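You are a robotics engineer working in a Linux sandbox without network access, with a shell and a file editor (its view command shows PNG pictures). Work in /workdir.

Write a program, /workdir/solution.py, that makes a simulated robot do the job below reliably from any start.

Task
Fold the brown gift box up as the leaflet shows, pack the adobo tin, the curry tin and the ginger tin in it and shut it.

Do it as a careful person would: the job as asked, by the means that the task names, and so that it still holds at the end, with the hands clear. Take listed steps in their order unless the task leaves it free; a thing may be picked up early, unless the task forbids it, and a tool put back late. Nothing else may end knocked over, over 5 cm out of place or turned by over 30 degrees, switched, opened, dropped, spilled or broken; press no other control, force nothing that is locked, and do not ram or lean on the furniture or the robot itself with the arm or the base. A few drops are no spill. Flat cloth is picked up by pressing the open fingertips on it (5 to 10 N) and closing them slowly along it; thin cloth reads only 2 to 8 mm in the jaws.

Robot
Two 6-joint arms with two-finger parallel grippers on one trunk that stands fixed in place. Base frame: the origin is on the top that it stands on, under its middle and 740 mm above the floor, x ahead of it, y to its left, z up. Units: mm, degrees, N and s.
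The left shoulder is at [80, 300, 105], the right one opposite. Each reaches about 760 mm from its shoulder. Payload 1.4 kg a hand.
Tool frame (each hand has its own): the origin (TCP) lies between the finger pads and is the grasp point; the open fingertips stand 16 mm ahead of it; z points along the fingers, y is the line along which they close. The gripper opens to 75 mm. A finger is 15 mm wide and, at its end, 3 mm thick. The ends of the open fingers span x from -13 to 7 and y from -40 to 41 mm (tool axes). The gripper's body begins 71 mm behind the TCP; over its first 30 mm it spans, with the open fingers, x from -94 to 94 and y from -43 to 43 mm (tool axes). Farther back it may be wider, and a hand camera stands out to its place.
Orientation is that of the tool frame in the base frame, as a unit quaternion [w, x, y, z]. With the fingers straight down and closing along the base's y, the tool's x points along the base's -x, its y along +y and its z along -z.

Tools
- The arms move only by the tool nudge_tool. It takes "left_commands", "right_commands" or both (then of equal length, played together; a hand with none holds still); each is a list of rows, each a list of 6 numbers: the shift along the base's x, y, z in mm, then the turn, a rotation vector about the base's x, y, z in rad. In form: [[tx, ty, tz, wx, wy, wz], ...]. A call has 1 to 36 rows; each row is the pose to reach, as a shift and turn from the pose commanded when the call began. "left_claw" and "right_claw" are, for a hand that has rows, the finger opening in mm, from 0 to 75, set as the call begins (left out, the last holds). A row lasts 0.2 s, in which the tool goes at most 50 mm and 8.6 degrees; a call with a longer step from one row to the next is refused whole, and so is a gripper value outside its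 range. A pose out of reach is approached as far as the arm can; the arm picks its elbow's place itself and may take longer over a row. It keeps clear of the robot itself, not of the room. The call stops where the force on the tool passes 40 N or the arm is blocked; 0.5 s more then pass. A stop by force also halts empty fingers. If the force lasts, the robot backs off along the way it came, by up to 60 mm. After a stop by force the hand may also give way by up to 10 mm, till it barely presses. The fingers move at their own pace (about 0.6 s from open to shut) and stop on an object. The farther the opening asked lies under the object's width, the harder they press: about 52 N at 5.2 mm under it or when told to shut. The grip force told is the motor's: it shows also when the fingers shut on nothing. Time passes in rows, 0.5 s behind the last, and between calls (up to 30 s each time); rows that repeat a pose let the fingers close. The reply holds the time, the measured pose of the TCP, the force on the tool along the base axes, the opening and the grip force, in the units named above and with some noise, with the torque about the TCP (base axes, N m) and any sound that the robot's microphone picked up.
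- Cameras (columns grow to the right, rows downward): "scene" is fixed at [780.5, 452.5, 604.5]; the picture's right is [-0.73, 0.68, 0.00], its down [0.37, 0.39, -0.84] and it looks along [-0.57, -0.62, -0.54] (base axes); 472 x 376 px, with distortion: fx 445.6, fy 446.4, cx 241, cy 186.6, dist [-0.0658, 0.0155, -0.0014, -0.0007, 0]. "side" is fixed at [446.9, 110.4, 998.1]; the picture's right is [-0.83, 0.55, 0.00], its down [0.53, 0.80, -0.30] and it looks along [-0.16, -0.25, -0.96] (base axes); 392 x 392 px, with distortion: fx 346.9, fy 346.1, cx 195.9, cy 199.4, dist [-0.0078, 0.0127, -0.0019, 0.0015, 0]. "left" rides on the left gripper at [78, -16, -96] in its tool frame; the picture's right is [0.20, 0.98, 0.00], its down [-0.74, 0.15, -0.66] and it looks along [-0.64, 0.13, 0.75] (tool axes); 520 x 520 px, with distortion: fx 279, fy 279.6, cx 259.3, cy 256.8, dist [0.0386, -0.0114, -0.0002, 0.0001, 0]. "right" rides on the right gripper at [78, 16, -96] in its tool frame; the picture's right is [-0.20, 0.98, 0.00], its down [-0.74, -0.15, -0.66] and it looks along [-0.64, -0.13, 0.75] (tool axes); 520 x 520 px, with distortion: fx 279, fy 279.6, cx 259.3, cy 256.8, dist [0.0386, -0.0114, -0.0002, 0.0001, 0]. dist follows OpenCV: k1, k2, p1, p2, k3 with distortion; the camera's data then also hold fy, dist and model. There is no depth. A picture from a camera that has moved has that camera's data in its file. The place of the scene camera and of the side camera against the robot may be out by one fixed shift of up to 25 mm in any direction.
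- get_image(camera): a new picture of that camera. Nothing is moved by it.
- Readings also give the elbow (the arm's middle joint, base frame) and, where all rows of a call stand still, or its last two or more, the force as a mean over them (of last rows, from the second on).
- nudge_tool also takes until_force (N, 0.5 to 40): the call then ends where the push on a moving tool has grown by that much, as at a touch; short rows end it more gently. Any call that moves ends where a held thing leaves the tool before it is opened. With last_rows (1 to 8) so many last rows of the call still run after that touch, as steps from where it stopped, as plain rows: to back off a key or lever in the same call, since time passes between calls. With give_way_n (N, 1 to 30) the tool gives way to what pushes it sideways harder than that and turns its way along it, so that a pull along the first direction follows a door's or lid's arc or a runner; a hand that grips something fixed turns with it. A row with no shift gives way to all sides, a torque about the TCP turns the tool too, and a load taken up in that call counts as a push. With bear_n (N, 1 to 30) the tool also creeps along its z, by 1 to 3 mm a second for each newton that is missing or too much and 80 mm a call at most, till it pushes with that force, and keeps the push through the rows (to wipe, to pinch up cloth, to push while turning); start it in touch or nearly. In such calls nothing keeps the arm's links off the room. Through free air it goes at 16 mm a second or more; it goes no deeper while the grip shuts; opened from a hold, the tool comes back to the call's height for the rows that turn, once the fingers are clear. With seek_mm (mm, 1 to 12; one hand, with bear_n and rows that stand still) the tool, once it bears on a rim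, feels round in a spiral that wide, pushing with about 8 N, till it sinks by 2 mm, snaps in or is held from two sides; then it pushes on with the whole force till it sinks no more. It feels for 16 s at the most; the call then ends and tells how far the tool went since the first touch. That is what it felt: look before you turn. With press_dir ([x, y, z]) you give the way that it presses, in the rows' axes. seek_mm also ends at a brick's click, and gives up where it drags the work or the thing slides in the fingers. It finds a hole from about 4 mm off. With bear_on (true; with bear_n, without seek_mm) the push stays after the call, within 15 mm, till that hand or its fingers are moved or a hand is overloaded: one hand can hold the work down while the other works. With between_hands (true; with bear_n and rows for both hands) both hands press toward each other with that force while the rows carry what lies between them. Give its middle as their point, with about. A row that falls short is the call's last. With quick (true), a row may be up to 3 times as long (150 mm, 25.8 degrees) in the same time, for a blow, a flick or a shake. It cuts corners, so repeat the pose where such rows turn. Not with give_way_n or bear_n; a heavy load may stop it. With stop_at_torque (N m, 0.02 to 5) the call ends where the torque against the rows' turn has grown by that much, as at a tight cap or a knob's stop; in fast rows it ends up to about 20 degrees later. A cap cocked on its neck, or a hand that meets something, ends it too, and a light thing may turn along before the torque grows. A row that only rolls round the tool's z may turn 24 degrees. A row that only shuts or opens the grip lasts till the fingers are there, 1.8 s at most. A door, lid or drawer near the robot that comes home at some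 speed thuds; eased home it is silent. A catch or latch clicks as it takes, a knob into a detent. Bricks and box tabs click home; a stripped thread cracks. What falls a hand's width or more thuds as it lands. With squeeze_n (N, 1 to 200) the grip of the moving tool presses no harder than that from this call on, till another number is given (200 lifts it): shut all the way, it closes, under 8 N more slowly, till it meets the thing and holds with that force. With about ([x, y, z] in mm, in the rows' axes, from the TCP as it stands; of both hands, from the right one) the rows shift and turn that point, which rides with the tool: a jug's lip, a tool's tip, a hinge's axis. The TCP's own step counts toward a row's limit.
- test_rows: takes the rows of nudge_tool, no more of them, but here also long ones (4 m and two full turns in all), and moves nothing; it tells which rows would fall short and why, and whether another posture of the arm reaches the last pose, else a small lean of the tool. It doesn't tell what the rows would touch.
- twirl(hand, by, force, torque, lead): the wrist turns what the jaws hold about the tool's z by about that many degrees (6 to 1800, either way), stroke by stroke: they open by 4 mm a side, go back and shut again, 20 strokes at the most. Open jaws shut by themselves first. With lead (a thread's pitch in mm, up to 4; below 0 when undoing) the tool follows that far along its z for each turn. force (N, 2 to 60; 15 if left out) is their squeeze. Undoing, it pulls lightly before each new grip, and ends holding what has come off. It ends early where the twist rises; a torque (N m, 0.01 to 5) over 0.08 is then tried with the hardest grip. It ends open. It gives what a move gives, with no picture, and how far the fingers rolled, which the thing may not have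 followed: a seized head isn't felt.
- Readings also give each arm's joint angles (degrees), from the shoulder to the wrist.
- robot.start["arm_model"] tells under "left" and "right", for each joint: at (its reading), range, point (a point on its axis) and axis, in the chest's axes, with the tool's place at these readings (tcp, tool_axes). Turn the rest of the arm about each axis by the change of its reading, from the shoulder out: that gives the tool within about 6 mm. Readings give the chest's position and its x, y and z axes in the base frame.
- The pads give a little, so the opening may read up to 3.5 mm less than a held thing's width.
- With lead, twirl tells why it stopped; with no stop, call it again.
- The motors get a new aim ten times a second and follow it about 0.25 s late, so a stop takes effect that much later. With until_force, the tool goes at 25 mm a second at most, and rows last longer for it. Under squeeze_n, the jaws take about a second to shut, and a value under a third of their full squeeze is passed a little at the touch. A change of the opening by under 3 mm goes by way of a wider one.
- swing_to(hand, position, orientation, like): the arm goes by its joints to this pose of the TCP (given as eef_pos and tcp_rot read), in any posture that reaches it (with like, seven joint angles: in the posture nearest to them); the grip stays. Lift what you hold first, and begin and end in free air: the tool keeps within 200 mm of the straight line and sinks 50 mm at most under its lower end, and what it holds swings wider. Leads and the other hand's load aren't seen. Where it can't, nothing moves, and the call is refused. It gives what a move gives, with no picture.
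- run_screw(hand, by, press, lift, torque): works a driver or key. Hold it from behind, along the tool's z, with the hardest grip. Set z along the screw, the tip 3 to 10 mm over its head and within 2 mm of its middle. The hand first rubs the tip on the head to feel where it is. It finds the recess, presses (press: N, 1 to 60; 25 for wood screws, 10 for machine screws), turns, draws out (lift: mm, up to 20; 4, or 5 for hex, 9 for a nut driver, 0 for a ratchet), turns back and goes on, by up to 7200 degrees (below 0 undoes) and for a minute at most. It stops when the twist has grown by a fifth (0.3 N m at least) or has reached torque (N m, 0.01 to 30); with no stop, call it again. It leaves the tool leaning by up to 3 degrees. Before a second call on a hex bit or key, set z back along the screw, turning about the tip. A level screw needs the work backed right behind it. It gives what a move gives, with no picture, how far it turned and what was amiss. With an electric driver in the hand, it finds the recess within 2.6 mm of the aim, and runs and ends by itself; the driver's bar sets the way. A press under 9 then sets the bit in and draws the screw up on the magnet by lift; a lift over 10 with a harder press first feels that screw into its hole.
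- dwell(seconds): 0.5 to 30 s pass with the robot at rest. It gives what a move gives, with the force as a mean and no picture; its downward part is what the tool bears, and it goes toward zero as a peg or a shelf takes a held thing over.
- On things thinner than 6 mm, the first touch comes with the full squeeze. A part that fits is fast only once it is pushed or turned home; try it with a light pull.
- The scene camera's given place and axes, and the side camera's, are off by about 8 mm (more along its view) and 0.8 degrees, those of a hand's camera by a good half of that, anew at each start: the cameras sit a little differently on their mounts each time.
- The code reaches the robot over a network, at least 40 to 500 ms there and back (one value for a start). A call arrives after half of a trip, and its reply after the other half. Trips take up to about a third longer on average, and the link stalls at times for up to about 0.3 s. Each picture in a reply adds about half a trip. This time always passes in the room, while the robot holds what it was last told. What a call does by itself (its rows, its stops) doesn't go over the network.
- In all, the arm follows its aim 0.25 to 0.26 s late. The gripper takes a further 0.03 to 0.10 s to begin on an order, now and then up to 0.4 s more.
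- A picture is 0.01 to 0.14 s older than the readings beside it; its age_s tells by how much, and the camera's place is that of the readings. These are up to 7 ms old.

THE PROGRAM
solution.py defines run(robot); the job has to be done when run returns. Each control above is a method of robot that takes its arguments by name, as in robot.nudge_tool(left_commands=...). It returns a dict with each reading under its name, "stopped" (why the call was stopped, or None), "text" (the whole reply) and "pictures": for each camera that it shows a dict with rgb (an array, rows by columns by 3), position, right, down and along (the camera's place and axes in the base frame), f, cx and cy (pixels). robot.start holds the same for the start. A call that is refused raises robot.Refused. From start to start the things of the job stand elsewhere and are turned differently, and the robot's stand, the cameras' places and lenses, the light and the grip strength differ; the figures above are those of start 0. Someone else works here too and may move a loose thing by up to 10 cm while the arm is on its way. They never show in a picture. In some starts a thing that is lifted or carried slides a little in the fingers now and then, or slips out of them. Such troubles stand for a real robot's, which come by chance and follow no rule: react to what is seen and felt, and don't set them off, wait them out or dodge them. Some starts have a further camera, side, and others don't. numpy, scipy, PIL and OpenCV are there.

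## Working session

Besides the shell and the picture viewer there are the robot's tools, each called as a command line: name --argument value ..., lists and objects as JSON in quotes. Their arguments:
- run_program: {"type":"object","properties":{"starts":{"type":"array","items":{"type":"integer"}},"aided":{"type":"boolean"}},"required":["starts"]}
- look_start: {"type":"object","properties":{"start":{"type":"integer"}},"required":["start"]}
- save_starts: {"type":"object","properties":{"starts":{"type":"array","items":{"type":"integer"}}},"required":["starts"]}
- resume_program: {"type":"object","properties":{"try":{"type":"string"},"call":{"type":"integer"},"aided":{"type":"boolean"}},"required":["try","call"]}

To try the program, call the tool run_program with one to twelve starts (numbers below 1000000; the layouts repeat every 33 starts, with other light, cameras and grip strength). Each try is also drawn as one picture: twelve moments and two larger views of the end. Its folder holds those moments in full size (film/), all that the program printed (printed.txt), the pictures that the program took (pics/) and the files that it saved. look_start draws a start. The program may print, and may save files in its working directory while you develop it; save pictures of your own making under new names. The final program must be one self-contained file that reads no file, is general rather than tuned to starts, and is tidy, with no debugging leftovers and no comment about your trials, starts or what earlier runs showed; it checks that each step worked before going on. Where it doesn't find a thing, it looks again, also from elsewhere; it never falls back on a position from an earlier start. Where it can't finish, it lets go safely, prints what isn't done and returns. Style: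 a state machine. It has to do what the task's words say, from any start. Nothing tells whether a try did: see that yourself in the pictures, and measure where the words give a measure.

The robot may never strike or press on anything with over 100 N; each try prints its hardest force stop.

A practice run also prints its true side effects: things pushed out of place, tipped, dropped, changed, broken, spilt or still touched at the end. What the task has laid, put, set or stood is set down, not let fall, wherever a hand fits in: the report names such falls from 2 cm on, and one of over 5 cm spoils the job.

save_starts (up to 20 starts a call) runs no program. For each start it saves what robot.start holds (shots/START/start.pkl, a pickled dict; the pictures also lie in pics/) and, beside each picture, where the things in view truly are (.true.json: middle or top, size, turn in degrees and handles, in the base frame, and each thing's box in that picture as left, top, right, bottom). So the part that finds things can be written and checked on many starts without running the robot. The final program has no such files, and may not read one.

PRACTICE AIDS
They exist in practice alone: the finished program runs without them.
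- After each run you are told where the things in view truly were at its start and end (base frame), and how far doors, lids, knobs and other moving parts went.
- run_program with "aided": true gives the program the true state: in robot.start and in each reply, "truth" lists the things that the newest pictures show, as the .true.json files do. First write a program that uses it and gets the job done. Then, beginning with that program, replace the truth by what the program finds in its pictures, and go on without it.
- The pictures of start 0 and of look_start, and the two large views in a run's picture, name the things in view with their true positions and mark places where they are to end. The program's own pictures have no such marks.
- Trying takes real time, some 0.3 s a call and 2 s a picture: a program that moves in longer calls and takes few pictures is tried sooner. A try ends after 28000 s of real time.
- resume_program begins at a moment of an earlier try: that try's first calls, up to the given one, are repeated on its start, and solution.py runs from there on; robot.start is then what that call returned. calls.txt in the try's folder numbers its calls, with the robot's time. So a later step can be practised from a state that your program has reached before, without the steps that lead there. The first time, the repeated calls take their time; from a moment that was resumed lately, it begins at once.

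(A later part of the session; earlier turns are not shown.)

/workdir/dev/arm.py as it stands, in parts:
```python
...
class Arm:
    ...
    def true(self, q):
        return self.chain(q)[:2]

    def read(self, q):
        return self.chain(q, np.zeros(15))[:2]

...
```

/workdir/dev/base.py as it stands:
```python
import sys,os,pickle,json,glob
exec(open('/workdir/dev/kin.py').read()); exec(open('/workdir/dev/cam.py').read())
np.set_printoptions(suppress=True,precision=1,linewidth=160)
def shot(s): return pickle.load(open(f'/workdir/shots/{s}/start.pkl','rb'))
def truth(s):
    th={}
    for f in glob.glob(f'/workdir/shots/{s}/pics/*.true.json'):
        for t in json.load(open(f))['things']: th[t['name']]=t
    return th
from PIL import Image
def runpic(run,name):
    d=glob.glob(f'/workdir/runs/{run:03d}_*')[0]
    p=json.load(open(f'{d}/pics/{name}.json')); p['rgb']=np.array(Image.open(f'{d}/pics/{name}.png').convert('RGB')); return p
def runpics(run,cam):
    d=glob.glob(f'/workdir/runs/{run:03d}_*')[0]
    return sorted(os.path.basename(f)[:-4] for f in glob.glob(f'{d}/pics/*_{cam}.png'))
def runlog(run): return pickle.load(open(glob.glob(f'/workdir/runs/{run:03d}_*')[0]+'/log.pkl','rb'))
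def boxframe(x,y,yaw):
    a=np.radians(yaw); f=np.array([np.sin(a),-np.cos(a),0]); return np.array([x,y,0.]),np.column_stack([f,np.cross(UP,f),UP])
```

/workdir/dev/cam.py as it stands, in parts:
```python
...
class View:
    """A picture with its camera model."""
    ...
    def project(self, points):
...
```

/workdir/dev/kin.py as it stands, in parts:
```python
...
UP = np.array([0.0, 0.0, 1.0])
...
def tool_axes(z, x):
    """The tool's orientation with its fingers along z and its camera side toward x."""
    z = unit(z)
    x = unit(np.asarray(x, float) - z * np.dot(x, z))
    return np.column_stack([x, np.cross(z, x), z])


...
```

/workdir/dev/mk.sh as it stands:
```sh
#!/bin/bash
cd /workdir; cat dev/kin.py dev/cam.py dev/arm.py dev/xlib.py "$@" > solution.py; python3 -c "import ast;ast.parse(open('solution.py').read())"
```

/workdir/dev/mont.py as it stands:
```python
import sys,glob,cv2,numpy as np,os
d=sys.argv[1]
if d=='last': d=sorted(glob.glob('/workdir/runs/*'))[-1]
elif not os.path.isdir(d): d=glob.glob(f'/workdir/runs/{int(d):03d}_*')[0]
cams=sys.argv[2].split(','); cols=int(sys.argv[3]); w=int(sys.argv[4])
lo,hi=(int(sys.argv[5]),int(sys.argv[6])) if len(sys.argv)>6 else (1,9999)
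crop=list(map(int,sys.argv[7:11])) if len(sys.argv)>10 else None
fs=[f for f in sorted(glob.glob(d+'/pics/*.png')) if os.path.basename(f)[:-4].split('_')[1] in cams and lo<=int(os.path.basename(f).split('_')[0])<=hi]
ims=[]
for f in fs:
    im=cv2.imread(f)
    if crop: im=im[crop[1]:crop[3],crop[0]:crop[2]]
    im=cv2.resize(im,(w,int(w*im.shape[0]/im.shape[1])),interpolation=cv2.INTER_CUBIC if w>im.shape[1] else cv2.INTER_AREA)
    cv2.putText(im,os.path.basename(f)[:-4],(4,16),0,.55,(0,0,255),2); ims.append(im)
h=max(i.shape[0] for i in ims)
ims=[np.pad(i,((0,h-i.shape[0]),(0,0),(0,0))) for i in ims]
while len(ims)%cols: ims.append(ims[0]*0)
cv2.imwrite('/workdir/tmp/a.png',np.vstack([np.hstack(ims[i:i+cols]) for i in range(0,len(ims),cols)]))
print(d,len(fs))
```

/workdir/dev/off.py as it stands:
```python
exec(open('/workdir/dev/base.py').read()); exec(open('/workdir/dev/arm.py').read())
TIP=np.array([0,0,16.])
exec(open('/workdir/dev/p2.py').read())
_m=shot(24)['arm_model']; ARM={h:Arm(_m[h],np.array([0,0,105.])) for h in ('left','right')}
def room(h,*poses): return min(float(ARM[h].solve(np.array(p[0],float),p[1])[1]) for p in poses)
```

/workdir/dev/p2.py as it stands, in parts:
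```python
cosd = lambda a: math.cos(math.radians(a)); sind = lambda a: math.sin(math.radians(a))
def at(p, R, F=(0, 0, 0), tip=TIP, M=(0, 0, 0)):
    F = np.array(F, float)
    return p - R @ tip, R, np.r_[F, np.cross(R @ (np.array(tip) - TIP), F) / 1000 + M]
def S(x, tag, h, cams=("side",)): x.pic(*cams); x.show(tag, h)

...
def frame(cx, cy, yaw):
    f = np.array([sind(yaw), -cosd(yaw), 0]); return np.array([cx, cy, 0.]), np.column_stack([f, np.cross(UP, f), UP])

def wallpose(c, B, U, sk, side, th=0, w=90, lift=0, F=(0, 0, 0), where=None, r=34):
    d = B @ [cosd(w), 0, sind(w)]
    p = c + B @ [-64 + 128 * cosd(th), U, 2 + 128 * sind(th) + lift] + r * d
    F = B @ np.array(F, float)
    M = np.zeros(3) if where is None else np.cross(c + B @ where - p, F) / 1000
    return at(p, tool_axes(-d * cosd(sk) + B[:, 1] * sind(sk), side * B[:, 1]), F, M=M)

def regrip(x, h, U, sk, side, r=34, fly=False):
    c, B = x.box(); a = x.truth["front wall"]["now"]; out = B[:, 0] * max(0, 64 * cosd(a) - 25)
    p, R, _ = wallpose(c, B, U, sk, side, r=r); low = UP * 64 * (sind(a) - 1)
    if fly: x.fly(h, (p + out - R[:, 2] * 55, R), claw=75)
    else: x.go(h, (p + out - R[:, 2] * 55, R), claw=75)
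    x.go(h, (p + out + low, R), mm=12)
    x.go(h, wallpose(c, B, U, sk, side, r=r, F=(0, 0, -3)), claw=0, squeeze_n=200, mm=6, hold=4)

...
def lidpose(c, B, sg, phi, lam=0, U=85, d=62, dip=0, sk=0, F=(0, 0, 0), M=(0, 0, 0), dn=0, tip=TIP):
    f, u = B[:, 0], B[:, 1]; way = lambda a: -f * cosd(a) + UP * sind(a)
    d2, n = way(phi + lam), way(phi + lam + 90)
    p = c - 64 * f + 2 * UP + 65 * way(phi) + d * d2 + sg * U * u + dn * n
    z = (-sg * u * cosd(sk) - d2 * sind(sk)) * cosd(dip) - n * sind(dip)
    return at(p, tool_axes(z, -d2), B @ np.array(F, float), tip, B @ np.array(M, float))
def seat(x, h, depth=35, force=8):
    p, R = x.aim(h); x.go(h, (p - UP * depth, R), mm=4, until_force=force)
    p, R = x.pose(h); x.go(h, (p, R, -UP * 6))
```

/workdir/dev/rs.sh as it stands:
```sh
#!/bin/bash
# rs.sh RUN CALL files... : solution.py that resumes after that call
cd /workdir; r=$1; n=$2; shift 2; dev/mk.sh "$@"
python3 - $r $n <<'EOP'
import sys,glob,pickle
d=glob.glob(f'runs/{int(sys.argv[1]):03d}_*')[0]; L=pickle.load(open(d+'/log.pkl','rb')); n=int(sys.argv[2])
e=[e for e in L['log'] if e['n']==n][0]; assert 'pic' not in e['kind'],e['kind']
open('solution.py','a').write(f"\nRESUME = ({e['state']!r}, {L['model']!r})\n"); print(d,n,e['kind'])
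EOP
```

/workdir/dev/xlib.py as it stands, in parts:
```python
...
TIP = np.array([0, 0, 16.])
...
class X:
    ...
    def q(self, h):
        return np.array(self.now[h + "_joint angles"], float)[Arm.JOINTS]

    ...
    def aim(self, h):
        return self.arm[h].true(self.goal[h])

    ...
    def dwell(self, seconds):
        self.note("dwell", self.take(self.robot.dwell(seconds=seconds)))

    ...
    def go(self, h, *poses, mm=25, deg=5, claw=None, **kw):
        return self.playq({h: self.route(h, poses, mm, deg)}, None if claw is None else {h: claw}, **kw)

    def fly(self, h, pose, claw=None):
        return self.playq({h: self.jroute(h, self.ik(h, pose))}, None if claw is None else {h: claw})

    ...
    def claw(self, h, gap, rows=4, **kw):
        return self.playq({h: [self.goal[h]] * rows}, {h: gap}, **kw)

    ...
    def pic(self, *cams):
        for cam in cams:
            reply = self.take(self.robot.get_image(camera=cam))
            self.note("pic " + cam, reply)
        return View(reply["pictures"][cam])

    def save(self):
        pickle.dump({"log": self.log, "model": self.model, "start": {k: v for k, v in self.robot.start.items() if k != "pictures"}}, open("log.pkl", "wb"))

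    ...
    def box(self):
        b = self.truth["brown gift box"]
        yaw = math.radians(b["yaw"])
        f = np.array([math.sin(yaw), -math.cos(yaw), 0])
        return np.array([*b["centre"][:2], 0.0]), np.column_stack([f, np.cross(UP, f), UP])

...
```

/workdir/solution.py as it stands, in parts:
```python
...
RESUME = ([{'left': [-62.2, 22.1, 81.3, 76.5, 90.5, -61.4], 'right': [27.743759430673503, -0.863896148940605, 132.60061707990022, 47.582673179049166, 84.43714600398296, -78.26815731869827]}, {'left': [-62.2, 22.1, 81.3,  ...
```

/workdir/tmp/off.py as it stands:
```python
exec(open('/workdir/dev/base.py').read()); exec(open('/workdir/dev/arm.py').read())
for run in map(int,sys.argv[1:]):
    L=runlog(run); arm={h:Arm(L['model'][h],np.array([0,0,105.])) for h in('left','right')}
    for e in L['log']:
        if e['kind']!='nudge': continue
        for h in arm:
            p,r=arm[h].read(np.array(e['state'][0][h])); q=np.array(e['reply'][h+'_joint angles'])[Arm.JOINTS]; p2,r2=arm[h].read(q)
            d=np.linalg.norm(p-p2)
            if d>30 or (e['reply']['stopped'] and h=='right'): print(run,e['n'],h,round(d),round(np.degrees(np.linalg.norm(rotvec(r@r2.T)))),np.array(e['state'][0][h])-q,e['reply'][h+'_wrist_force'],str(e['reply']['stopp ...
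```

resume_program --try "044_start24" --call 73 --aided true

```text
start 24: the program ran to its end; ended at 146 s after 18 calls; force stops 0; side effects: gift box front is still touched; gift box lid is still touched; gift box left dust is still touched; picture: runs/045_start24/film.png
truly, at the start (base frame, mm): brown gift box middle [325.0, 6.0, 2.0], turned 112.0 degrees; adobo tin middle [277.0, 308.0, 17.0], turned 20.0 degrees; brown gift box inside top [321.0, 4.0, 3.0], turned 112.0 degrees; curry tin middle [234.0, 385.0, 17.0], turned 29.0 degrees; ginger tin middle [192.0, 462.0, 17.0], turned 38.0 degrees; brown gift box left inner wall middle [401.0, -187.0, 2.0], turned to 0.0 degrees (shut 90.0, open 0.0); brown gift box left wall top middle [388.0, -154.0, 2.0], turned to 0.0 degrees (shut 90.0, open 0.0); brown gift box left outer wall middle [375.0, -121.0, 2.0], turned to 0.0 degrees (shut 90.0, open 0.0); brown gift box left back ear middle [284.0, -149.0, 2.0], turned to 0.0 degrees (shut 90.0, open 0.0); brown gift box left front ear middle [461.0, -79.0, 2.0], turned to -0.0 degrees (shut 90.0, open 0.0); white tin board middle [234.0, 385.0, 4.0], turned 29.0 degrees; brown gift box left lid wing middle [189.0, -173.0, 2.0], turned to 0.0 degrees (shut 90.0, open 0.0); brown gift box back wall middle [235.0, -30.0, 2.0], turned to -0.0 degrees (shut 90.0, open 0.0); brown gift box front wall middle [414.0, 41.0, 2.0], turned to 0.0 degrees (shut 90.0, open 0.0); brown gift box lid middle [147.0, -65.0, 2.0], turned to -0.0 degrees (shut 90.0, open 0.0); brown gift box tuck flap middle [62.0, -99.0, 2.0], turned to -0.0 degrees (shut 90.0, open 0.0)
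truly, at the end (base frame, mm): brown gift box middle [358.0, -211.0, 2.0], turned -73.0 degrees; adobo tin middle [277.0, 308.0, 17.0], turned 20.0 degrees; brown gift box inside top [362.0, -210.0, 3.0], turned -73.0 degrees; curry tin middle [234.0, 385.0, 17.0], turned 29.0 degrees; ginger tin middle [192.0, 462.0, 17.0], turned 38.0 degrees; brown gift box left lid wing middle [380.0, -83.0, 130.0], turned to 2.6 degrees (shut 90.0, open 0.0); brown gift box front wall middle [282.0, -235.0, 30.0], turned to 61.5 degrees (shut 90.0, open 0.0); brown gift box lid middle [415.0, -194.0, 129.0], turned to 5.5 degrees (shut 90.0, open 0.0); brown gift box left back ear middle [381.0, -70.0, 33.0], turned to 1.0 degrees (shut 90.0, open 0.0); brown gift box left front ear middle [266.0, -115.0, 39.0], turned to 47.8 degrees (shut 90.0, open 0.0); brown gift box back wall middle [419.0, -193.0, 34.0], turned to 89.4 degrees (shut 90.0, open 0.0); brown gift box tuck flap middle [407.0, -196.0, 220.0], turned to 0.1 degrees (shut 90.0, open 0.0); brown gift box right front ear middle [320.0, -357.0, 29.0], turned to 0.7 degrees (shut 90.0, open 0.0); brown gift box left outer wall middle [318.0, -81.0, 2.0], turned to 0.1 degrees (shut 90.0, open 0.0); brown gift box right outer wall middle [398.0, -342.0, 2.0], turned to 0.4 degrees (shut 90.0, open 0.0); brown gift box left wall top middle [308.0, -47.0, 2.0], turned to -0.1 degrees (shut 90.0, open 0.0)
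truly, parts that move: brown gift box left inner wall turns from 90 (shut) to 0 (open) degrees: 0 at the start, -0.1 to 0 on the way, -0.1 at the end; brown gift box left wall top turns from 90 (shut) to 0 (open) degrees: 0 at the start, -0.1 to 0 on the way, -0.1 at the end; brown gift box left outer wall turns from 90 (shut) to 0 (open) degrees: 0 at the start, 0 to 0.3 on the way, 0.1 at the end; brown gift box left back ear turns from 90 (shut) to 0 (open) degrees: 0 at the start, 0 to 1 on the way, 1 at the end; brown gift box left front ear turns from 90 (shut) to 0 (open) degrees: -0 at the start, -0 to 48 on the way, 47.8 at the end; brown gift box left lid wing turns from 90 (shut) to 0 (open) degrees: 0 at the start, 0 to 4.6 on the way, 2.6 at the end; brown gift box back wall turns from 90 (shut) to 0 (open) degrees: -0 at the start, -0 to 89.4 on the way, 89.4 at the end; brown gift box front wall turns from 90 (shut) to 0 (open) degrees: 0 at the start, 0 to 92.9 on the way, 61.5 at the end
79 under l tip=[-205.2 -102.1   15.3] err=[ 1.8 -1.7 -1.4] rot=[-0. -0.  0.] gap=75 box 357,-207,2 y-72 t0 fw=89 lbe=1 lfe=48 llw=1 rbe=1 rfe=1
83 in l tip=[-170.8  -92.1   87.5] err=[ -5.1  -3.8 -10.9] rot=[-2. -2.  2.] gap=75 box 359,-209,7 y-74 t5 bw=12 fw=93 lbe=1 lfe=48 llw=5 l=8 rbe=1 rfe=1 row=1
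86 grip l tip=[-188.9  -92.    64.4] err=[-3.7 -2.7 -4. ] rot=[-1. -1.  1.] gap=2 box 360,-209,6 y-74 t4 bw=16 fw=92 lbe=1 lfe=48 llw=4 l=8 rbe=1 rfe=1 row=1
89 95 l tip=[-58.1 -90.8 133.8] err=[-10.8  -6.6 -10.6] rot=[-2. -0.  2.] gap=2 box 359,-209,2 y-74 t0 bw=89 fw=88 lbe=1 lfe=48 llw=4 l=5 rbe=1 rfe=1 row=1
UNREACHABLE right [ 297.1 -370.8  124.7] z=[ 0.  0. -1.] q=[ -10.5  -13.7  116.7   73.4   86.4 -115.1] room=2.9
```

```bash
cd /workdir; cat > dev/e23.py <<'EOF'
def main(x):
    x.pic("side"); h = "right"; g = "left"
    c, B = x.box(); L = lambda *a, **k: lidpose(c, B, -1, *a, d=78, **k)
    p, R = x.aim(h); x.go(h, (p + UP * 85, R)); x.fly(h, (np.array([250, -560, 120]), tool_axes(-UP, [-.5, .5, 0]))); S(x, "N off", g)
    x.go(g, *[L(a, U=80, sk=20, F=(0, 0, -4), M=(0, .3, 0)) for a in (110, 130)], mm=20); S(x, "130", g, ("side", "scene"))
    x.go(g, *[L(a, U=80, sk=20, F=(0, 0, -4), M=(0, .3, 0)) for a in (152,)], mm=20); S(x, "152", g, ("side", "scene"))
    x.dwell(30)
    x.go(g, L(120, U=80, sk=20, F=(0, 0, -2)), L(88, U=80, sk=20), mm=20); x.claw(g, 60)
    p, R = x.aim(g); x.go(g, (p - R[:, 2] * 100, R)); S(x, "off", g, ("side", "scene"))
EOF
dev/rs.sh 45 91 dev/p2.py dev/e23.py
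```

```text
runs/045_start24 91 nudge
```

resume_program --try "045_start24" --call 91 --aided true

```text
start 24: the program ran to its end; ended at 202 s after 17 calls; force stops 0; side effects: none; picture: runs/046_start24/film.png
truly, at the start (base frame, mm): brown gift box middle [325.0, 6.0, 2.0], turned 112.0 degrees; adobo tin middle [277.0, 308.0, 17.0], turned 20.0 degrees; brown gift box inside top [321.0, 4.0, 3.0], turned 112.0 degrees; curry tin middle [234.0, 385.0, 17.0], turned 29.0 degrees; ginger tin middle [192.0, 462.0, 17.0], turned 38.0 degrees; brown gift box left inner wall middle [401.0, -187.0, 2.0], turned to 0.0 degrees (shut 90.0, open 0.0); brown gift box left wall top middle [388.0, -154.0, 2.0], turned to 0.0 degrees (shut 90.0, open 0.0); brown gift box left outer wall middle [375.0, -121.0, 2.0], turned to 0.0 degrees (shut 90.0, open 0.0); brown gift box left back ear middle [284.0, -149.0, 2.0], turned to 0.0 degrees (shut 90.0, open 0.0); brown gift box left front ear middle [461.0, -79.0, 2.0], turned to -0.0 degrees (shut 90.0, open 0.0); white tin board middle [234.0, 385.0, 4.0], turned 29.0 degrees; brown gift box left lid wing middle [189.0, -173.0, 2.0], turned to 0.0 degrees (shut 90.0, open 0.0); brown gift box back wall middle [235.0, -30.0, 2.0], turned to -0.0 degrees (shut 90.0, open 0.0); brown gift box front wall middle [414.0, 41.0, 2.0], turned to 0.0 degrees (shut 90.0, open 0.0); brown gift box lid middle [147.0, -65.0, 2.0], turned to -0.0 degrees (shut 90.0, open 0.0); brown gift box tuck flap middle [62.0, -99.0, 2.0], turned to -0.0 degrees (shut 90.0, open 0.0)
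truly, at the end (base frame, mm): brown gift box middle [353.0, -220.0, 2.0], turned -73.0 degrees; adobo tin middle [277.0, 308.0, 17.0], turned 20.0 degrees; brown gift box inside top [356.0, -219.0, 3.0], turned -73.0 degrees; curry tin middle [234.0, 385.0, 17.0], turned 29.0 degrees; ginger tin middle [192.0, 462.0, 17.0], turned 38.0 degrees; brown gift box left lid wing middle [399.0, -84.0, 129.0], turned to 1.0 degrees (shut 90.0, open 0.0); brown gift box left back ear middle [382.0, -76.0, 32.0], turned to -1.2 degrees (shut 90.0, open 0.0); brown gift box left inner wall middle [293.0, -21.0, 2.0], turned to -0.0 degrees (shut 90.0, open 0.0); brown gift box left wall top middle [303.0, -55.0, 2.0], turned to 0.0 degrees (shut 90.0, open 0.0); brown gift box tuck flap middle [445.0, -192.0, 218.0], turned to -0.6 degrees (shut 90.0, open 0.0); brown gift box lid middle [433.0, -196.0, 128.0], turned to 1.0 degrees (shut 90.0, open 0.0); brown gift box left outer wall middle [314.0, -89.0, 2.0], turned to 0.5 degrees (shut 90.0, open 0.0); brown gift box left front ear middle [254.0, -124.0, 39.0], turned to 47.2 degrees (shut 90.0, open 0.0); brown gift box right front ear middle [310.0, -367.0, 26.0], turned to 0.6 degrees (shut 90.0, open 0.0); brown gift box back wall middle [419.0, -200.0, 34.0], turned to 80.7 degrees (shut 90.0, open 0.0); brown gift box right inner wall middle [412.0, -418.0, 2.0], turned to 0.0 degrees (shut 90.0, open 0.0)
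truly, parts that move: brown gift box left inner wall turns from 90 (shut) to 0 (open) degrees: 0 at the start, -0.1 to 0 on the way, -0 at the end; brown gift box left wall top turns from 90 (shut) to 0 (open) degrees: 0 at the start, -0.1 to 0 on the way, 0 at the end; brown gift box left outer wall turns from 90 (shut) to 0 (open) degrees: 0 at the start, 0 to 1 on the way, 0.5 at the end; brown gift box left back ear turns from 90 (shut) to 0 (open) degrees: 0 at the start, -7.4 to 1 on the way, -1.2 at the end; brown gift box left front ear turns from 90 (shut) to 0 (open) degrees: -0 at the start, -0 to 48 on the way, 47.2 at the end; brown gift box left lid wing turns from 90 (shut) to 0 (open) degrees: 0 at the start, -1.1 to 4.5 on the way, 1 at the end; brown gift box back wall turns from 90 (shut) to 0 (open) degrees: -0 at the start, -0 to 139.6 on the way, 80.7 at the end; brown gift box front wall turns from 90 (shut) to 0 (open) degrees: 0 at the start, 0 to 92.9 on the way, 51.9 at the end
96 N off l tip=[-58.1 -88.7 133.7] err=[ -6.3  -4.6 -10.7] rot=[-2.  0.  1.] gap=2 box 358,-211,2 y-72 t0 bw=90 fw=54 lbe=1 lfe=48 llw=1 l=5 rbe=1 rfe=1 tf=-1
99 130 l tip=[ 20.  -88.9 102. ] err=[-0.4 -3.6 -9.5] rot=[-2.  1. -0.] gap=2 box 351,-218,2 y-74 t0 bw=128 fw=52 lbe=1 lfe=48 llw=-1 l=4 rbe=1 rfe=1 tf=-1
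102 152 l tip=[ 48.9 -89.6  74.6] err=[-7.2 -2.4  5.5] rot=[0. 2. 1.] gap=2 box 353,-220,4 y-74 t2 bw=138 fw=52 lbe=-5 lfe=48 llw=1 l=14 rbe=1 rfe=1 tf=-1
108 off l tip=[ -78.4 -181.7  180.3] err=[-0.5  0.4  1.2] rot=[0. 1. 0.] gap=60 box 353,-220,2 y-73 t0 bw=81 fw=52 lbe=-1 lfe=47 llw=1 l=1 rbe=1 rfe=1 tf=-1
```

```bash
cd /workdir; rm -f tmp/a.png; python3 dev/mont.py last scene,side 3 470 120 200
```

```text
/workdir/runs/046_start24 8
```

View /workdir/tmp/a.png

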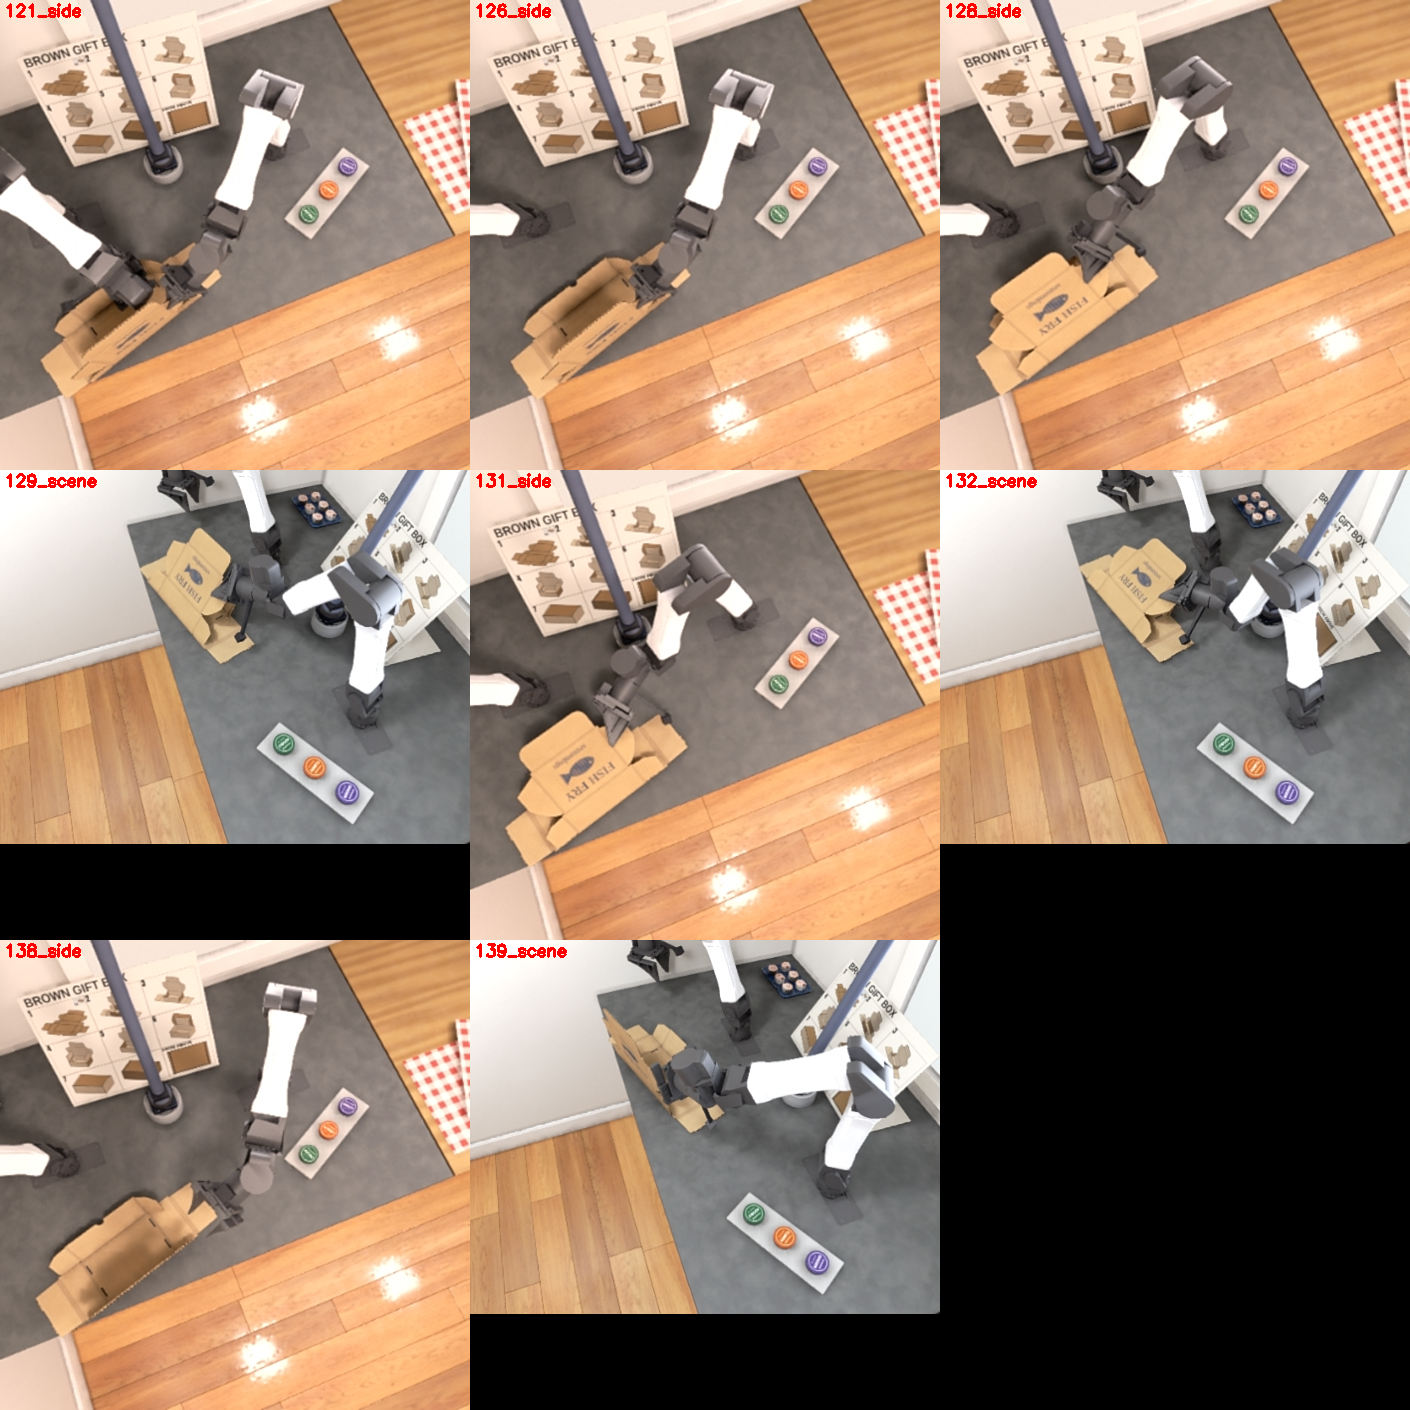

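```bash
cd /workdir
cat >> dev/p2.py <<'EOF'
def poke(c, B, sg, fu, z, tilt, psi=0, kind="A", F=(0, 0, 0), tip=TIP):
    f, o = B[:, 0], sg * B[:, 1]; lean = o * cosd(psi) + f * sind(psi); across = f * cosd(psi) - o * sind(psi)
    R = tool_axes(-UP * cosd(tilt) - lean * sind(tilt), {"A": across, "a": -across, "B": lean * cosd(tilt) - UP * sind(tilt), "b": UP * sind(tilt) - lean * cosd(tilt)}[kind])
    return at(c + f * fu[0] + o * fu[1] + UP * z, R, f * F[0] + o * F[1] + UP * F[2], tip)
def earpt(end, e, r=42, off=6):
    return (end * (64 - r * sind(e) + off * cosd(e)), 100 + r * cosd(e) + off * sind(e))
EOF
cat > dev/e24.py <<'EOF'
def main(x):
    x.pic("side"); h = "right"; g = "left"; sg = 1; U = -70; sk = 42
    c, B = x.box(); p, R, _ = wallpose(c, B, U, sk, -1)
    x.fly(g, (p - R[:, 2] * 90 + B[:, 0] * 20, R), claw=75)
    regrip(x, g, U, sk, -1); seat(x, g); p, R = x.aim(g); x.go(g, (p, R, -UP * 12)); S(x, "F grip", g, ("side", "scene", g))
    c, B = x.box(); K = lambda *a, **k: poke(c, B, sg, *a, **k)
    x.fly(h, K((-100, 200), 70, 45)[:2], claw=0)
    x.go(h, K((-100, 143), 25, 45), *[K(earpt(-1, e), 25, 45, e * .45, F=(1.5 * cosd(e), -1.5 * sind(e), 0)) for e in (0, 30, 60, 85, 105)], mm=12); S(x, "back ear", h, ("side", "scene"))
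    x.go(h, K((10, 160), 40, 45, 30), K((60, 200), 60, 40, 0), K((100, 190), 50, 35, 0)); 
    x.fly(h, K((100, 185), 50, 30, kind="B")[:2])
    x.go(h, K((95, 142), 25, 30, kind="B"), *[K(earpt(1, e), 25, 30, kind="B", F=(-1.5 * cosd(e), -1.5 * sind(e), 0)) for e in (0, 30, 60, 85)], mm=12); S(x, "front ear", h, ("side", "scene"))
    x.go(h, K((5, 175), 30, 30, kind="B")); x.go(h, K((0, 170), 25, 30, kind="B"), claw=48); S(x, "pre ram", h, ("side", "scene"))
    x.go(h, K((0, 125), 25, 30, kind="B"), K((0, 100), 25, 30, kind="B", F=(0, -3, 0)), K((0, 75), 25, 30, kind="B", F=(0, -3, 0)), mm=12); S(x, "ram", h, ("side", "scene"))
    x.go(h, K((0, 55), 25, 25, kind="B", F=(0, -2, 0)), claw=75, mm=8, hold=4); S(x, "spread", h, ("side", "scene", h))
    x.dwell(20)
    x.go(h, K((0, 100), 25, 30, kind="B"), K((0, 180), 35, 30, kind="B"), claw=40); S(x, "out", h, ("side", "scene"))
EOF
dev/rs.sh 46 106 dev/p2.py dev/e24.py
```

```text
runs/046_start24 106 nudge
```

resume_program --try "046_start24" --call 106 --aided true

```text
start 24: the program ran to its end; ended at 217 s after 11 calls; force stops 0; side effects: gift box front is still touched; gift box left front ear is still touched; picture: runs/047_start24/film.png
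truly, at the start (base frame, mm): brown gift box middle [325.0, 6.0, 2.0], turned 112.0 degrees; adobo tin middle [277.0, 308.0, 17.0], turned 20.0 degrees; brown gift box inside top [321.0, 4.0, 3.0], turned 112.0 degrees; curry tin middle [234.0, 385.0, 17.0], turned 29.0 degrees; ginger tin middle [192.0, 462.0, 17.0], turned 38.0 degrees; brown gift box left inner wall middle [401.0, -187.0, 2.0], turned to 0.0 degrees (shut 90.0, open 0.0); brown gift box left wall top middle [388.0, -154.0, 2.0], turned to 0.0 degrees (shut 90.0, open 0.0); brown gift box left outer wall middle [375.0, -121.0, 2.0], turned to 0.0 degrees (shut 90.0, open 0.0); brown gift box left back ear middle [284.0, -149.0, 2.0], turned to 0.0 degrees (shut 90.0, open 0.0); brown gift box left front ear middle [461.0, -79.0, 2.0], turned to -0.0 degrees (shut 90.0, open 0.0); white tin board middle [234.0, 385.0, 4.0], turned 29.0 degrees; brown gift box left lid wing middle [189.0, -173.0, 2.0], turned to 0.0 degrees (shut 90.0, open 0.0); brown gift box back wall middle [235.0, -30.0, 2.0], turned to -0.0 degrees (shut 90.0, open 0.0); brown gift box front wall middle [414.0, 41.0, 2.0], turned to 0.0 degrees (shut 90.0, open 0.0); brown gift box lid middle [147.0, -65.0, 2.0], turned to -0.0 degrees (shut 90.0, open 0.0); brown gift box tuck flap middle [62.0, -99.0, 2.0], turned to -0.0 degrees (shut 90.0, open 0.0)
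truly, at the end (base frame, mm): brown gift box middle [350.0, -228.0, 2.0], turned -75.0 degrees; adobo tin middle [277.0, 308.0, 17.0], turned 20.0 degrees; brown gift box inside top [354.0, -227.0, 4.0], turned -75.0 degrees; curry tin middle [234.0, 385.0, 17.0], turned 29.0 degrees; ginger tin middle [192.0, 462.0, 17.0], turned 38.0 degrees; brown gift box left front ear middle [258.0, -119.0, 33.0], turned to 8.2 degrees (shut 90.0, open 0.0); brown gift box front wall middle [288.0, -244.0, 34.0], turned to 89.4 degrees (shut 90.0, open 0.0); brown gift box left outer wall middle [315.0, -96.0, 2.0], turned to 0.4 degrees (shut 90.0, open 0.0); brown gift box left wall top middle [305.0, -62.0, 2.0], turned to 0.0 degrees (shut 90.0, open 0.0); brown gift box left inner wall middle [296.0, -28.0, 2.0], turned to -0.0 degrees (shut 90.0, open 0.0); brown gift box left back ear middle [386.0, -85.0, 32.0], turned to -1.1 degrees (shut 90.0, open 0.0); brown gift box back wall middle [419.0, -209.0, 34.0], turned to 76.6 degrees (shut 90.0, open 0.0); brown gift box left lid wing middle [409.0, -90.0, 127.0], turned to 0.9 degrees (shut 90.0, open 0.0); brown gift box lid middle [440.0, -203.0, 126.0], turned to 0.3 degrees (shut 90.0, open 0.0); brown gift box right front ear middle [322.0, -368.0, 34.0], turned to 0.6 degrees (shut 90.0, open 0.0); brown gift box right outer wall middle [386.0, -359.0, 3.0], turned to 0.5 degrees (shut 90.0, open 0.0)
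truly, parts that move: brown gift box left inner wall turns from 90 (shut) to 0 (open) degrees: 0 at the start, -0.1 to 0 on the way, -0 at the end; brown gift box left wall top turns from 90 (shut) to 0 (open) degrees: 0 at the start, -0.1 to 0.1 on the way, 0 at the end; brown gift box left outer wall turns from 90 (shut) to 0 (open) degrees: 0 at the start, 0 to 1 on the way, 0.4 at the end; brown gift box left back ear turns from 90 (shut) to 0 (open) degrees: 0 at the start, -7.5 to 1 on the way, -1.1 at the end; brown gift box left front ear turns from 90 (shut) to 0 (open) degrees: -0 at the start, -0 to 47.8 on the way, 8.2 at the end; brown gift box left lid wing turns from 90 (shut) to 0 (open) degrees: 0 at the start, -1 to 2.2 on the way, 0.9 at the end; brown gift box back wall turns from 90 (shut) to 0 (open) degrees: -0 at the start, -0 to 139.6 on the way, 76.6 at the end; brown gift box front wall turns from 90 (shut) to 0 (open) degrees: 0 at the start, 0 to 89.5 on the way, 89.4 at the end
STOPPED 112 stopped in row 7 (left hand): the force on the tool changed by as much as was asked; the commanded pose now lies on the row's line, as far along as the tool got
117 F grip l tip=[ 64.7 -76.1  22.4] err=[ 3.4 -3.7 -5.6] rot=[-1. -0. -0.] gap=2 box 350,-228,2 y-75 t0 bw=77 fw=89 lbe=-1 lfe=8 llw=1 rbe=1 rfe=1 tf=-1
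UNREACHABLE right [ 501.3 -406.2   81.3] z=[-0.2  0.7 -0.7] q=[-24.4  75.3  12.7 120.8  52.9 -46.9] room=-110.7
```

```bash
cd /workdir; cat > tmp/s5.py <<'EOF'
exec(open('/workdir/dev/off.py').read())
def sets(c,B,sg):
    K = lambda *a, **k: poke(c, B, sg, *a, **k)
    back=[K((-100, 190), 60, 45),K((-100, 143), 25, 45), *[K(earpt(-1, e), 25, 45, e * .45) for e in (0, 30, 60, 85, 105)]]
    front=[K((100, 185), 50, 30, kind="B"),K((95, 142), 25, 30, kind="B"), *[K(earpt(1, e), 25, 30, kind="B") for e in (0, 60, 85)]]
    ram=[K((0, 170), 25, 30, kind="B"),K((0, 55), 25, 25, kind="B")]
    chain=[K((0,260),5,40),K((0,205),55,40),K((0,150),70,35),K((20,92),85,15),K((20,100),22,0)]
    return back,front,ram,chain
if __name__=="__main__":
 for cy in (-130,-200,-270):
  for cx in (260,300,340):
    print(cx,cy,end='  ')
    for yaw in (225,240,255,270):
        c,B=frame(cx,cy,yaw)
        print(yaw,[round(room('right',*s)) for s in sets(c,B,1)],round(room('left',wallpose(c,B,-55,35,-1))),end=' ')
    print()
EOF
python3 tmp/s5.py
```

```text
260 -130  225 [-37, 15, 17, -1] 29 240 [4, 3, 22, 12] 46 255 [7, -7, 25, 15] 58 270 [6, -10, 11, 11] 59 
300 -130  225 [-5, 19, 20, 10] 23 240 [4, 14, 26, 19] 40 255 [11, 7, 29, 18] 54 270 [3, -1, 14, 11] 64 
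340 -130  225 [4, 21, 23, 22] 15 240 [8, 21, 31, 27] 34 255 [16, 16, 32, 20] 50 270 [-3, 4, 16, 9] 60 
260 -200  225 [0, -18, 8, 6] 27 240 [8, -41, 9, 9] 44 255 [5, -29, 1, 8] 56 270 [-5, -30, -7, 2] 63 
300 -200  225 [4, 5, 22, 12] 19 240 [9, -6, 21, 14] 38 255 [4, -13, 8, 9] 52 270 [-10, -21, -3, 1] 60 
340 -200  225 [5, 14, 27, 20] 9 240 [12, 8, 29, 18] 32 255 [2, -1, 14, 10] 47 270 [-22, -14, 1, -1] 57 
260 -270  225 [8, -49, -2, 7] 17 240 [2, -38, -7, 5] 38 255 [-7, -37, -14, 0] 50 270 [-20, -39, -20, -7] 56 
300 -270  225 [9, -20, 14, 12] -14 240 [3, -21, 3, 8] 31 255 [-10, -26, -6, 1] 45 270 [-36, -32, -15, -11] 53 
340 -270  225 [10, 2, 27, 17] -53 240 [4, -5, 12, 10] 8 255 [-15, -16, 0, 0] 39 270 [-60, -25, -11, -19] 49 
```

```bash
cd /workdir; cat tmp/free.py | head -30; cat dev/base.py; python3 - <<'EOF'
import json,glob
for n in range(33):
    T={}
    for f in glob.glob(f'/workdir/shots/{n}/pics/*.true.json'):
        d=json.load(open(f))
        for t in (d if isinstance(d,list) else d.get('things',d)): T[t['name']]=t
    b=T['brown gift box']; w=T.get('white tin board')
    print(n,[round(v) for v in b['centre'][:2]],round(b['yaw']),'board',w and ([round(v) for v in w['centre'][:2]],round(w['yaw'])),[k for k in T if 'gift' not in k and 'tin' not in k], 'side' if glob.glob(f'/workdir/shots/{n}/pics/*side.png') else '')
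EOF
```

```text
exec(open('dev/base.py').read())
for s in range(33):
    t=truth(s); b=t.get('white tin board'); bx=t['brown gift box']
    if b is None: print(s,'no board'); continue
    a=np.radians(b['yaw']); ex=np.array([np.cos(a),np.sin(a)]); ey=np.array([-ex[1],ex[0]]); c=np.array(b['centre'][:2])
    pts=np.array([c+ex*i+ey*j for i in np.linspace(-45,45,10) for j in np.linspace(-135,135,28)])
    out=[]
    for x0 in (260,300,340,380,420):
        m=abs(pts[:,0]-x0)<74
        out.append(int(pts[m,1].min()) if m.any() else 999)
    print(s,'box',[int(v) for v in bx['centre'][:2]],int(bx['yaw']),'board',c.astype(int),int(b['yaw']),'xrange',int(pts[:,0].min()),int(pts[:,0].max()),'ymin at x0',out)
import sys,os,pickle,json,glob
exec(open('/workdir/dev/kin.py').read()); exec(open('/workdir/dev/cam.py').read())
np.set_printoptions(suppress=True,precision=1,linewidth=160)
def shot(s): return pickle.load(open(f'/workdir/shots/{s}/start.pkl','rb'))
def truth(s):
    th={}
    for f in glob.glob(f'/workdir/shots/{s}/pics/*.true.json'):
        for t in json.load(open(f))['things']: th[t['name']]=t
    return th
from PIL import Image
def runpic(run,name):
    d=glob.glob(f'/workdir/runs/{run:03d}_*')[0]
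    p=json.load(open(f'{d}/pics/{name}.json')); p['rgb']=np.array(Image.open(f'{d}/pics/{name}.png').convert('RGB')); return p
def runpics(run,cam):
    d=glob.glob(f'/workdir/runs/{run:03d}_*')[0]
    return sorted(os.path.basename(f)[:-4] for f in glob.glob(f'{d}/pics/*_{cam}.png'))
def runlog(run): return pickle.load(open(glob.glob(f'/workdir/runs/{run:03d}_*')[0]+'/log.pkl','rb'))
def boxframe(x,y,yaw):
    a=np.radians(yaw); f=np.array([np.sin(a),-np.cos(a),0]); return np.array([x,y,0.]),np.column_stack([f,np.cross(UP,f),UP])
0 [286, -243] 59 board ([276, 170], 49) [] side
1 [246, -264] 110 board ([229, 114], 130) [] side
2 [234, -229] 122 board ([196, 150], -80) [] side
3 [278, -218] 81 board ([216, 120], -76) [] side
4 [281, -108] 61 board ([235, 278], 8) [] side
5 [264, 146] 64 board None [] side
6 [292, -232] 83 board ([263, 179], -124) [] side
7 [250, -202] 107 board ([167, 100], 89) [] side
8 [268, -195] 106 board ([225, 160], -94) [] side
9 [244, 203] 123 board ([207, 524], -140) [] side
10 [271, -209] 76 board ([259, 224], -175) [] side
11 [300, -229] 102 board ([240, 115], -68) [] side
12 [339, 216] 98 board None [] side
13 [227, -177] 102 board ([248, 159], -148) [] side
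14 [340, 182] 88 board None [] side
15 [215, -47] 18 board ([358, 279], 80) [] side
16 [340, 205] 67 board None [] side
17 [271, -230] 127 board ([295, 161], -169) [] side
18 [239, 163] 105 board None [] side
19 [288, -154] 107 board ([290, 192], 77) [] side
20 [272, 214] 88 board None [] side
21 [260, -312] 117 board ([198, 120], 129) [] side
22 [230, -318] 101 board ([228, 104], 50) [] side
23 [294, -226] 107 board ([225, 164], -101) [] side
24 [325, 6] 112 board ([234, 385], 29) [] side
25 [281, 190] 71 board None [] side
26 [300, -200] 79 board ([251, 195], -84) [] side
27 [265, -307] 125 board ([297, 72], 119) [] side
28 [230, 190] 123 board None [] side
29 [244, 182] 64 board None [] side
30 [260, -222] 112 board ([220, 94], 65) [] side
31 [242, 239] 79 board None [] side
32 [248, 128] 73 board None [] side
```

```bash
cd /workdir; cat > tmp/s6.py <<'EOF'
exec(open('/workdir/dev/off.py').read())
def sets(c,B,sg):
    K = lambda *a, **k: poke(c, B, sg, *a, **k)
    back=[K((-100, 190), 60, 45),K((-100, 143), 25, 45), *[K(earpt(-1, e), 25, 45, e * .45) for e in (0, 60, 105)]]
    front=[K((95, 142), 25, 30, kind="B"), *[K(earpt(1, e), 25, 30, kind="B") for e in (85,)]]
    ram=[K((0, 170), 25, 30, kind="B"),K((0, 55), 25, 25, kind="B")]
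    chain=[K((0,260),15,45,20),K((0,150),70,35,30),K((10,92),85,30,70)]
    return back,front,ram,chain,[K((10,100),22,25,90,kind="b")]
foot=np.array([(f,u) for f in np.linspace(-64,64,5) for u in np.linspace(-240,240,17)]+[(s*70,u) for s in(-1,1) for u in np.linspace(-160,160,9)])
def clear(c,B,b):
    a=np.radians(b['yaw']); E=np.array([[np.cos(a),np.sin(a)],[-np.sin(a),np.cos(a)]])
    p=(c[:2]+foot@B[:2,:2].T-b['centre'][:2])@E.T
    return np.linalg.norm(np.maximum(abs(p)-[45,135],0),axis=1).min()
if __name__=="__main__":
  G=[(cx,cy,yaw) for cx in range(240,381,20) for cy in range(-320,-99,20) for yaw in range(250,321,10)]
  R={}
  for g in G:
    c,B=frame(*g); R[g]=[round(room('left',*s)) for s in sets(c,B,-1)]+[round(room('right',wallpose(c,B,60,-35,1)))]
  for s in (24,0,1,3,7,11,21,22,27,30):
    b=truth(s)['white tin board']
    ok=[g for g in G if clear(*frame(*g),b)>15]
    g=max(ok,key=lambda g:min(R[g])); print(s,g,R[g])
  for g in ((280,-280,280),(300,-280,290),(300,-200,290),(300,-240,290)): print(g,R[g])
EOF
time python3 tmp/s6.py
```

```text
24 (240, -100, 260) [28, 38, 49, 1, 1, 23]
0 (280, -200, 260) [28, 50, 37, -1, -1, 25]
1 (280, -200, 260) [28, 50, 37, -1, -1, 25]
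3 (280, -200, 260) [28, 50, 37, -1, -1, 25]
7 (280, -220, 260) [27, 49, 33, -2, 0, 21]
11 (280, -200, 260) [28, 50, 37, -1, -1, 25]
21 (280, -200, 260) [28, 50, 37, -1, -1, 25]
22 (260, -280, 260) [22, 46, -8, -8, 5, -7]
27 (260, -280, 260) [22, 46, -8, -8, 5, -7]
30 (280, -260, 260) [24, 46, 4, -4, 1, 5]
(280, -280, 280) [0, 53, 5, -34, 5, -21]
(300, -280, 290) [-12, 52, -2, -47, -45, -26]
(300, -200, 290) [-8, 61, 45, -44, 17, -8]
(300, -240, 290) [-10, 57, 38, -45, 5, -18]
real	0m2.470s
user	0m2.421s
sys	0m0.082s
```

```bash
cd /workdir; cat > tmp/top.py <<'EOF'
exec(open('/workdir/dev/base.py').read())
import cv2
xs=np.arange(650,-150,-5.); ys=np.arange(800,-800,-5.)
X,Y=np.meshgrid(xs,ys,indexing='ij'); P=np.stack([X,Y,0*X],-1)
tiles=[]
for s in range(33):
    st=shot(s); out=np.zeros(X.shape+(3,),np.uint8)
    for cam in ('scene','side'):
        if cam not in st['pictures']: continue
        v=View(st['pictures'][cam]); q=v.project(P).astype(np.float32); h,w=v.rgb.shape[:2]
        m=(q[...,0]>0)&(q[...,0]<w-1)&(q[...,1]>0)&(q[...,1]<h-1)&((P-v.place)@v.axes[:,2]>50)
        out[m]=cv2.remap(v.rgb,q[...,0],q[...,1],cv2.INTER_LINEAR)[m]
    px=lambda x,y:(int((800-y)/5),int((650-x)/5))
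    cv2.rectangle(out,px(450,-40),px(120,-540),(0,255,0),1); cv2.putText(out,str(s),(3,14),0,.5,(255,0,0),2)
    tiles.append(out)
tiles+=[tiles[0]*0]*2
Image.fromarray(np.vstack([np.hstack(tiles[i:i+5]) for i in range(0,35,5)])).save('/workdir/tmp/b.png')
EOF
python3 tmp/top.py
```

```text
(no output)
```

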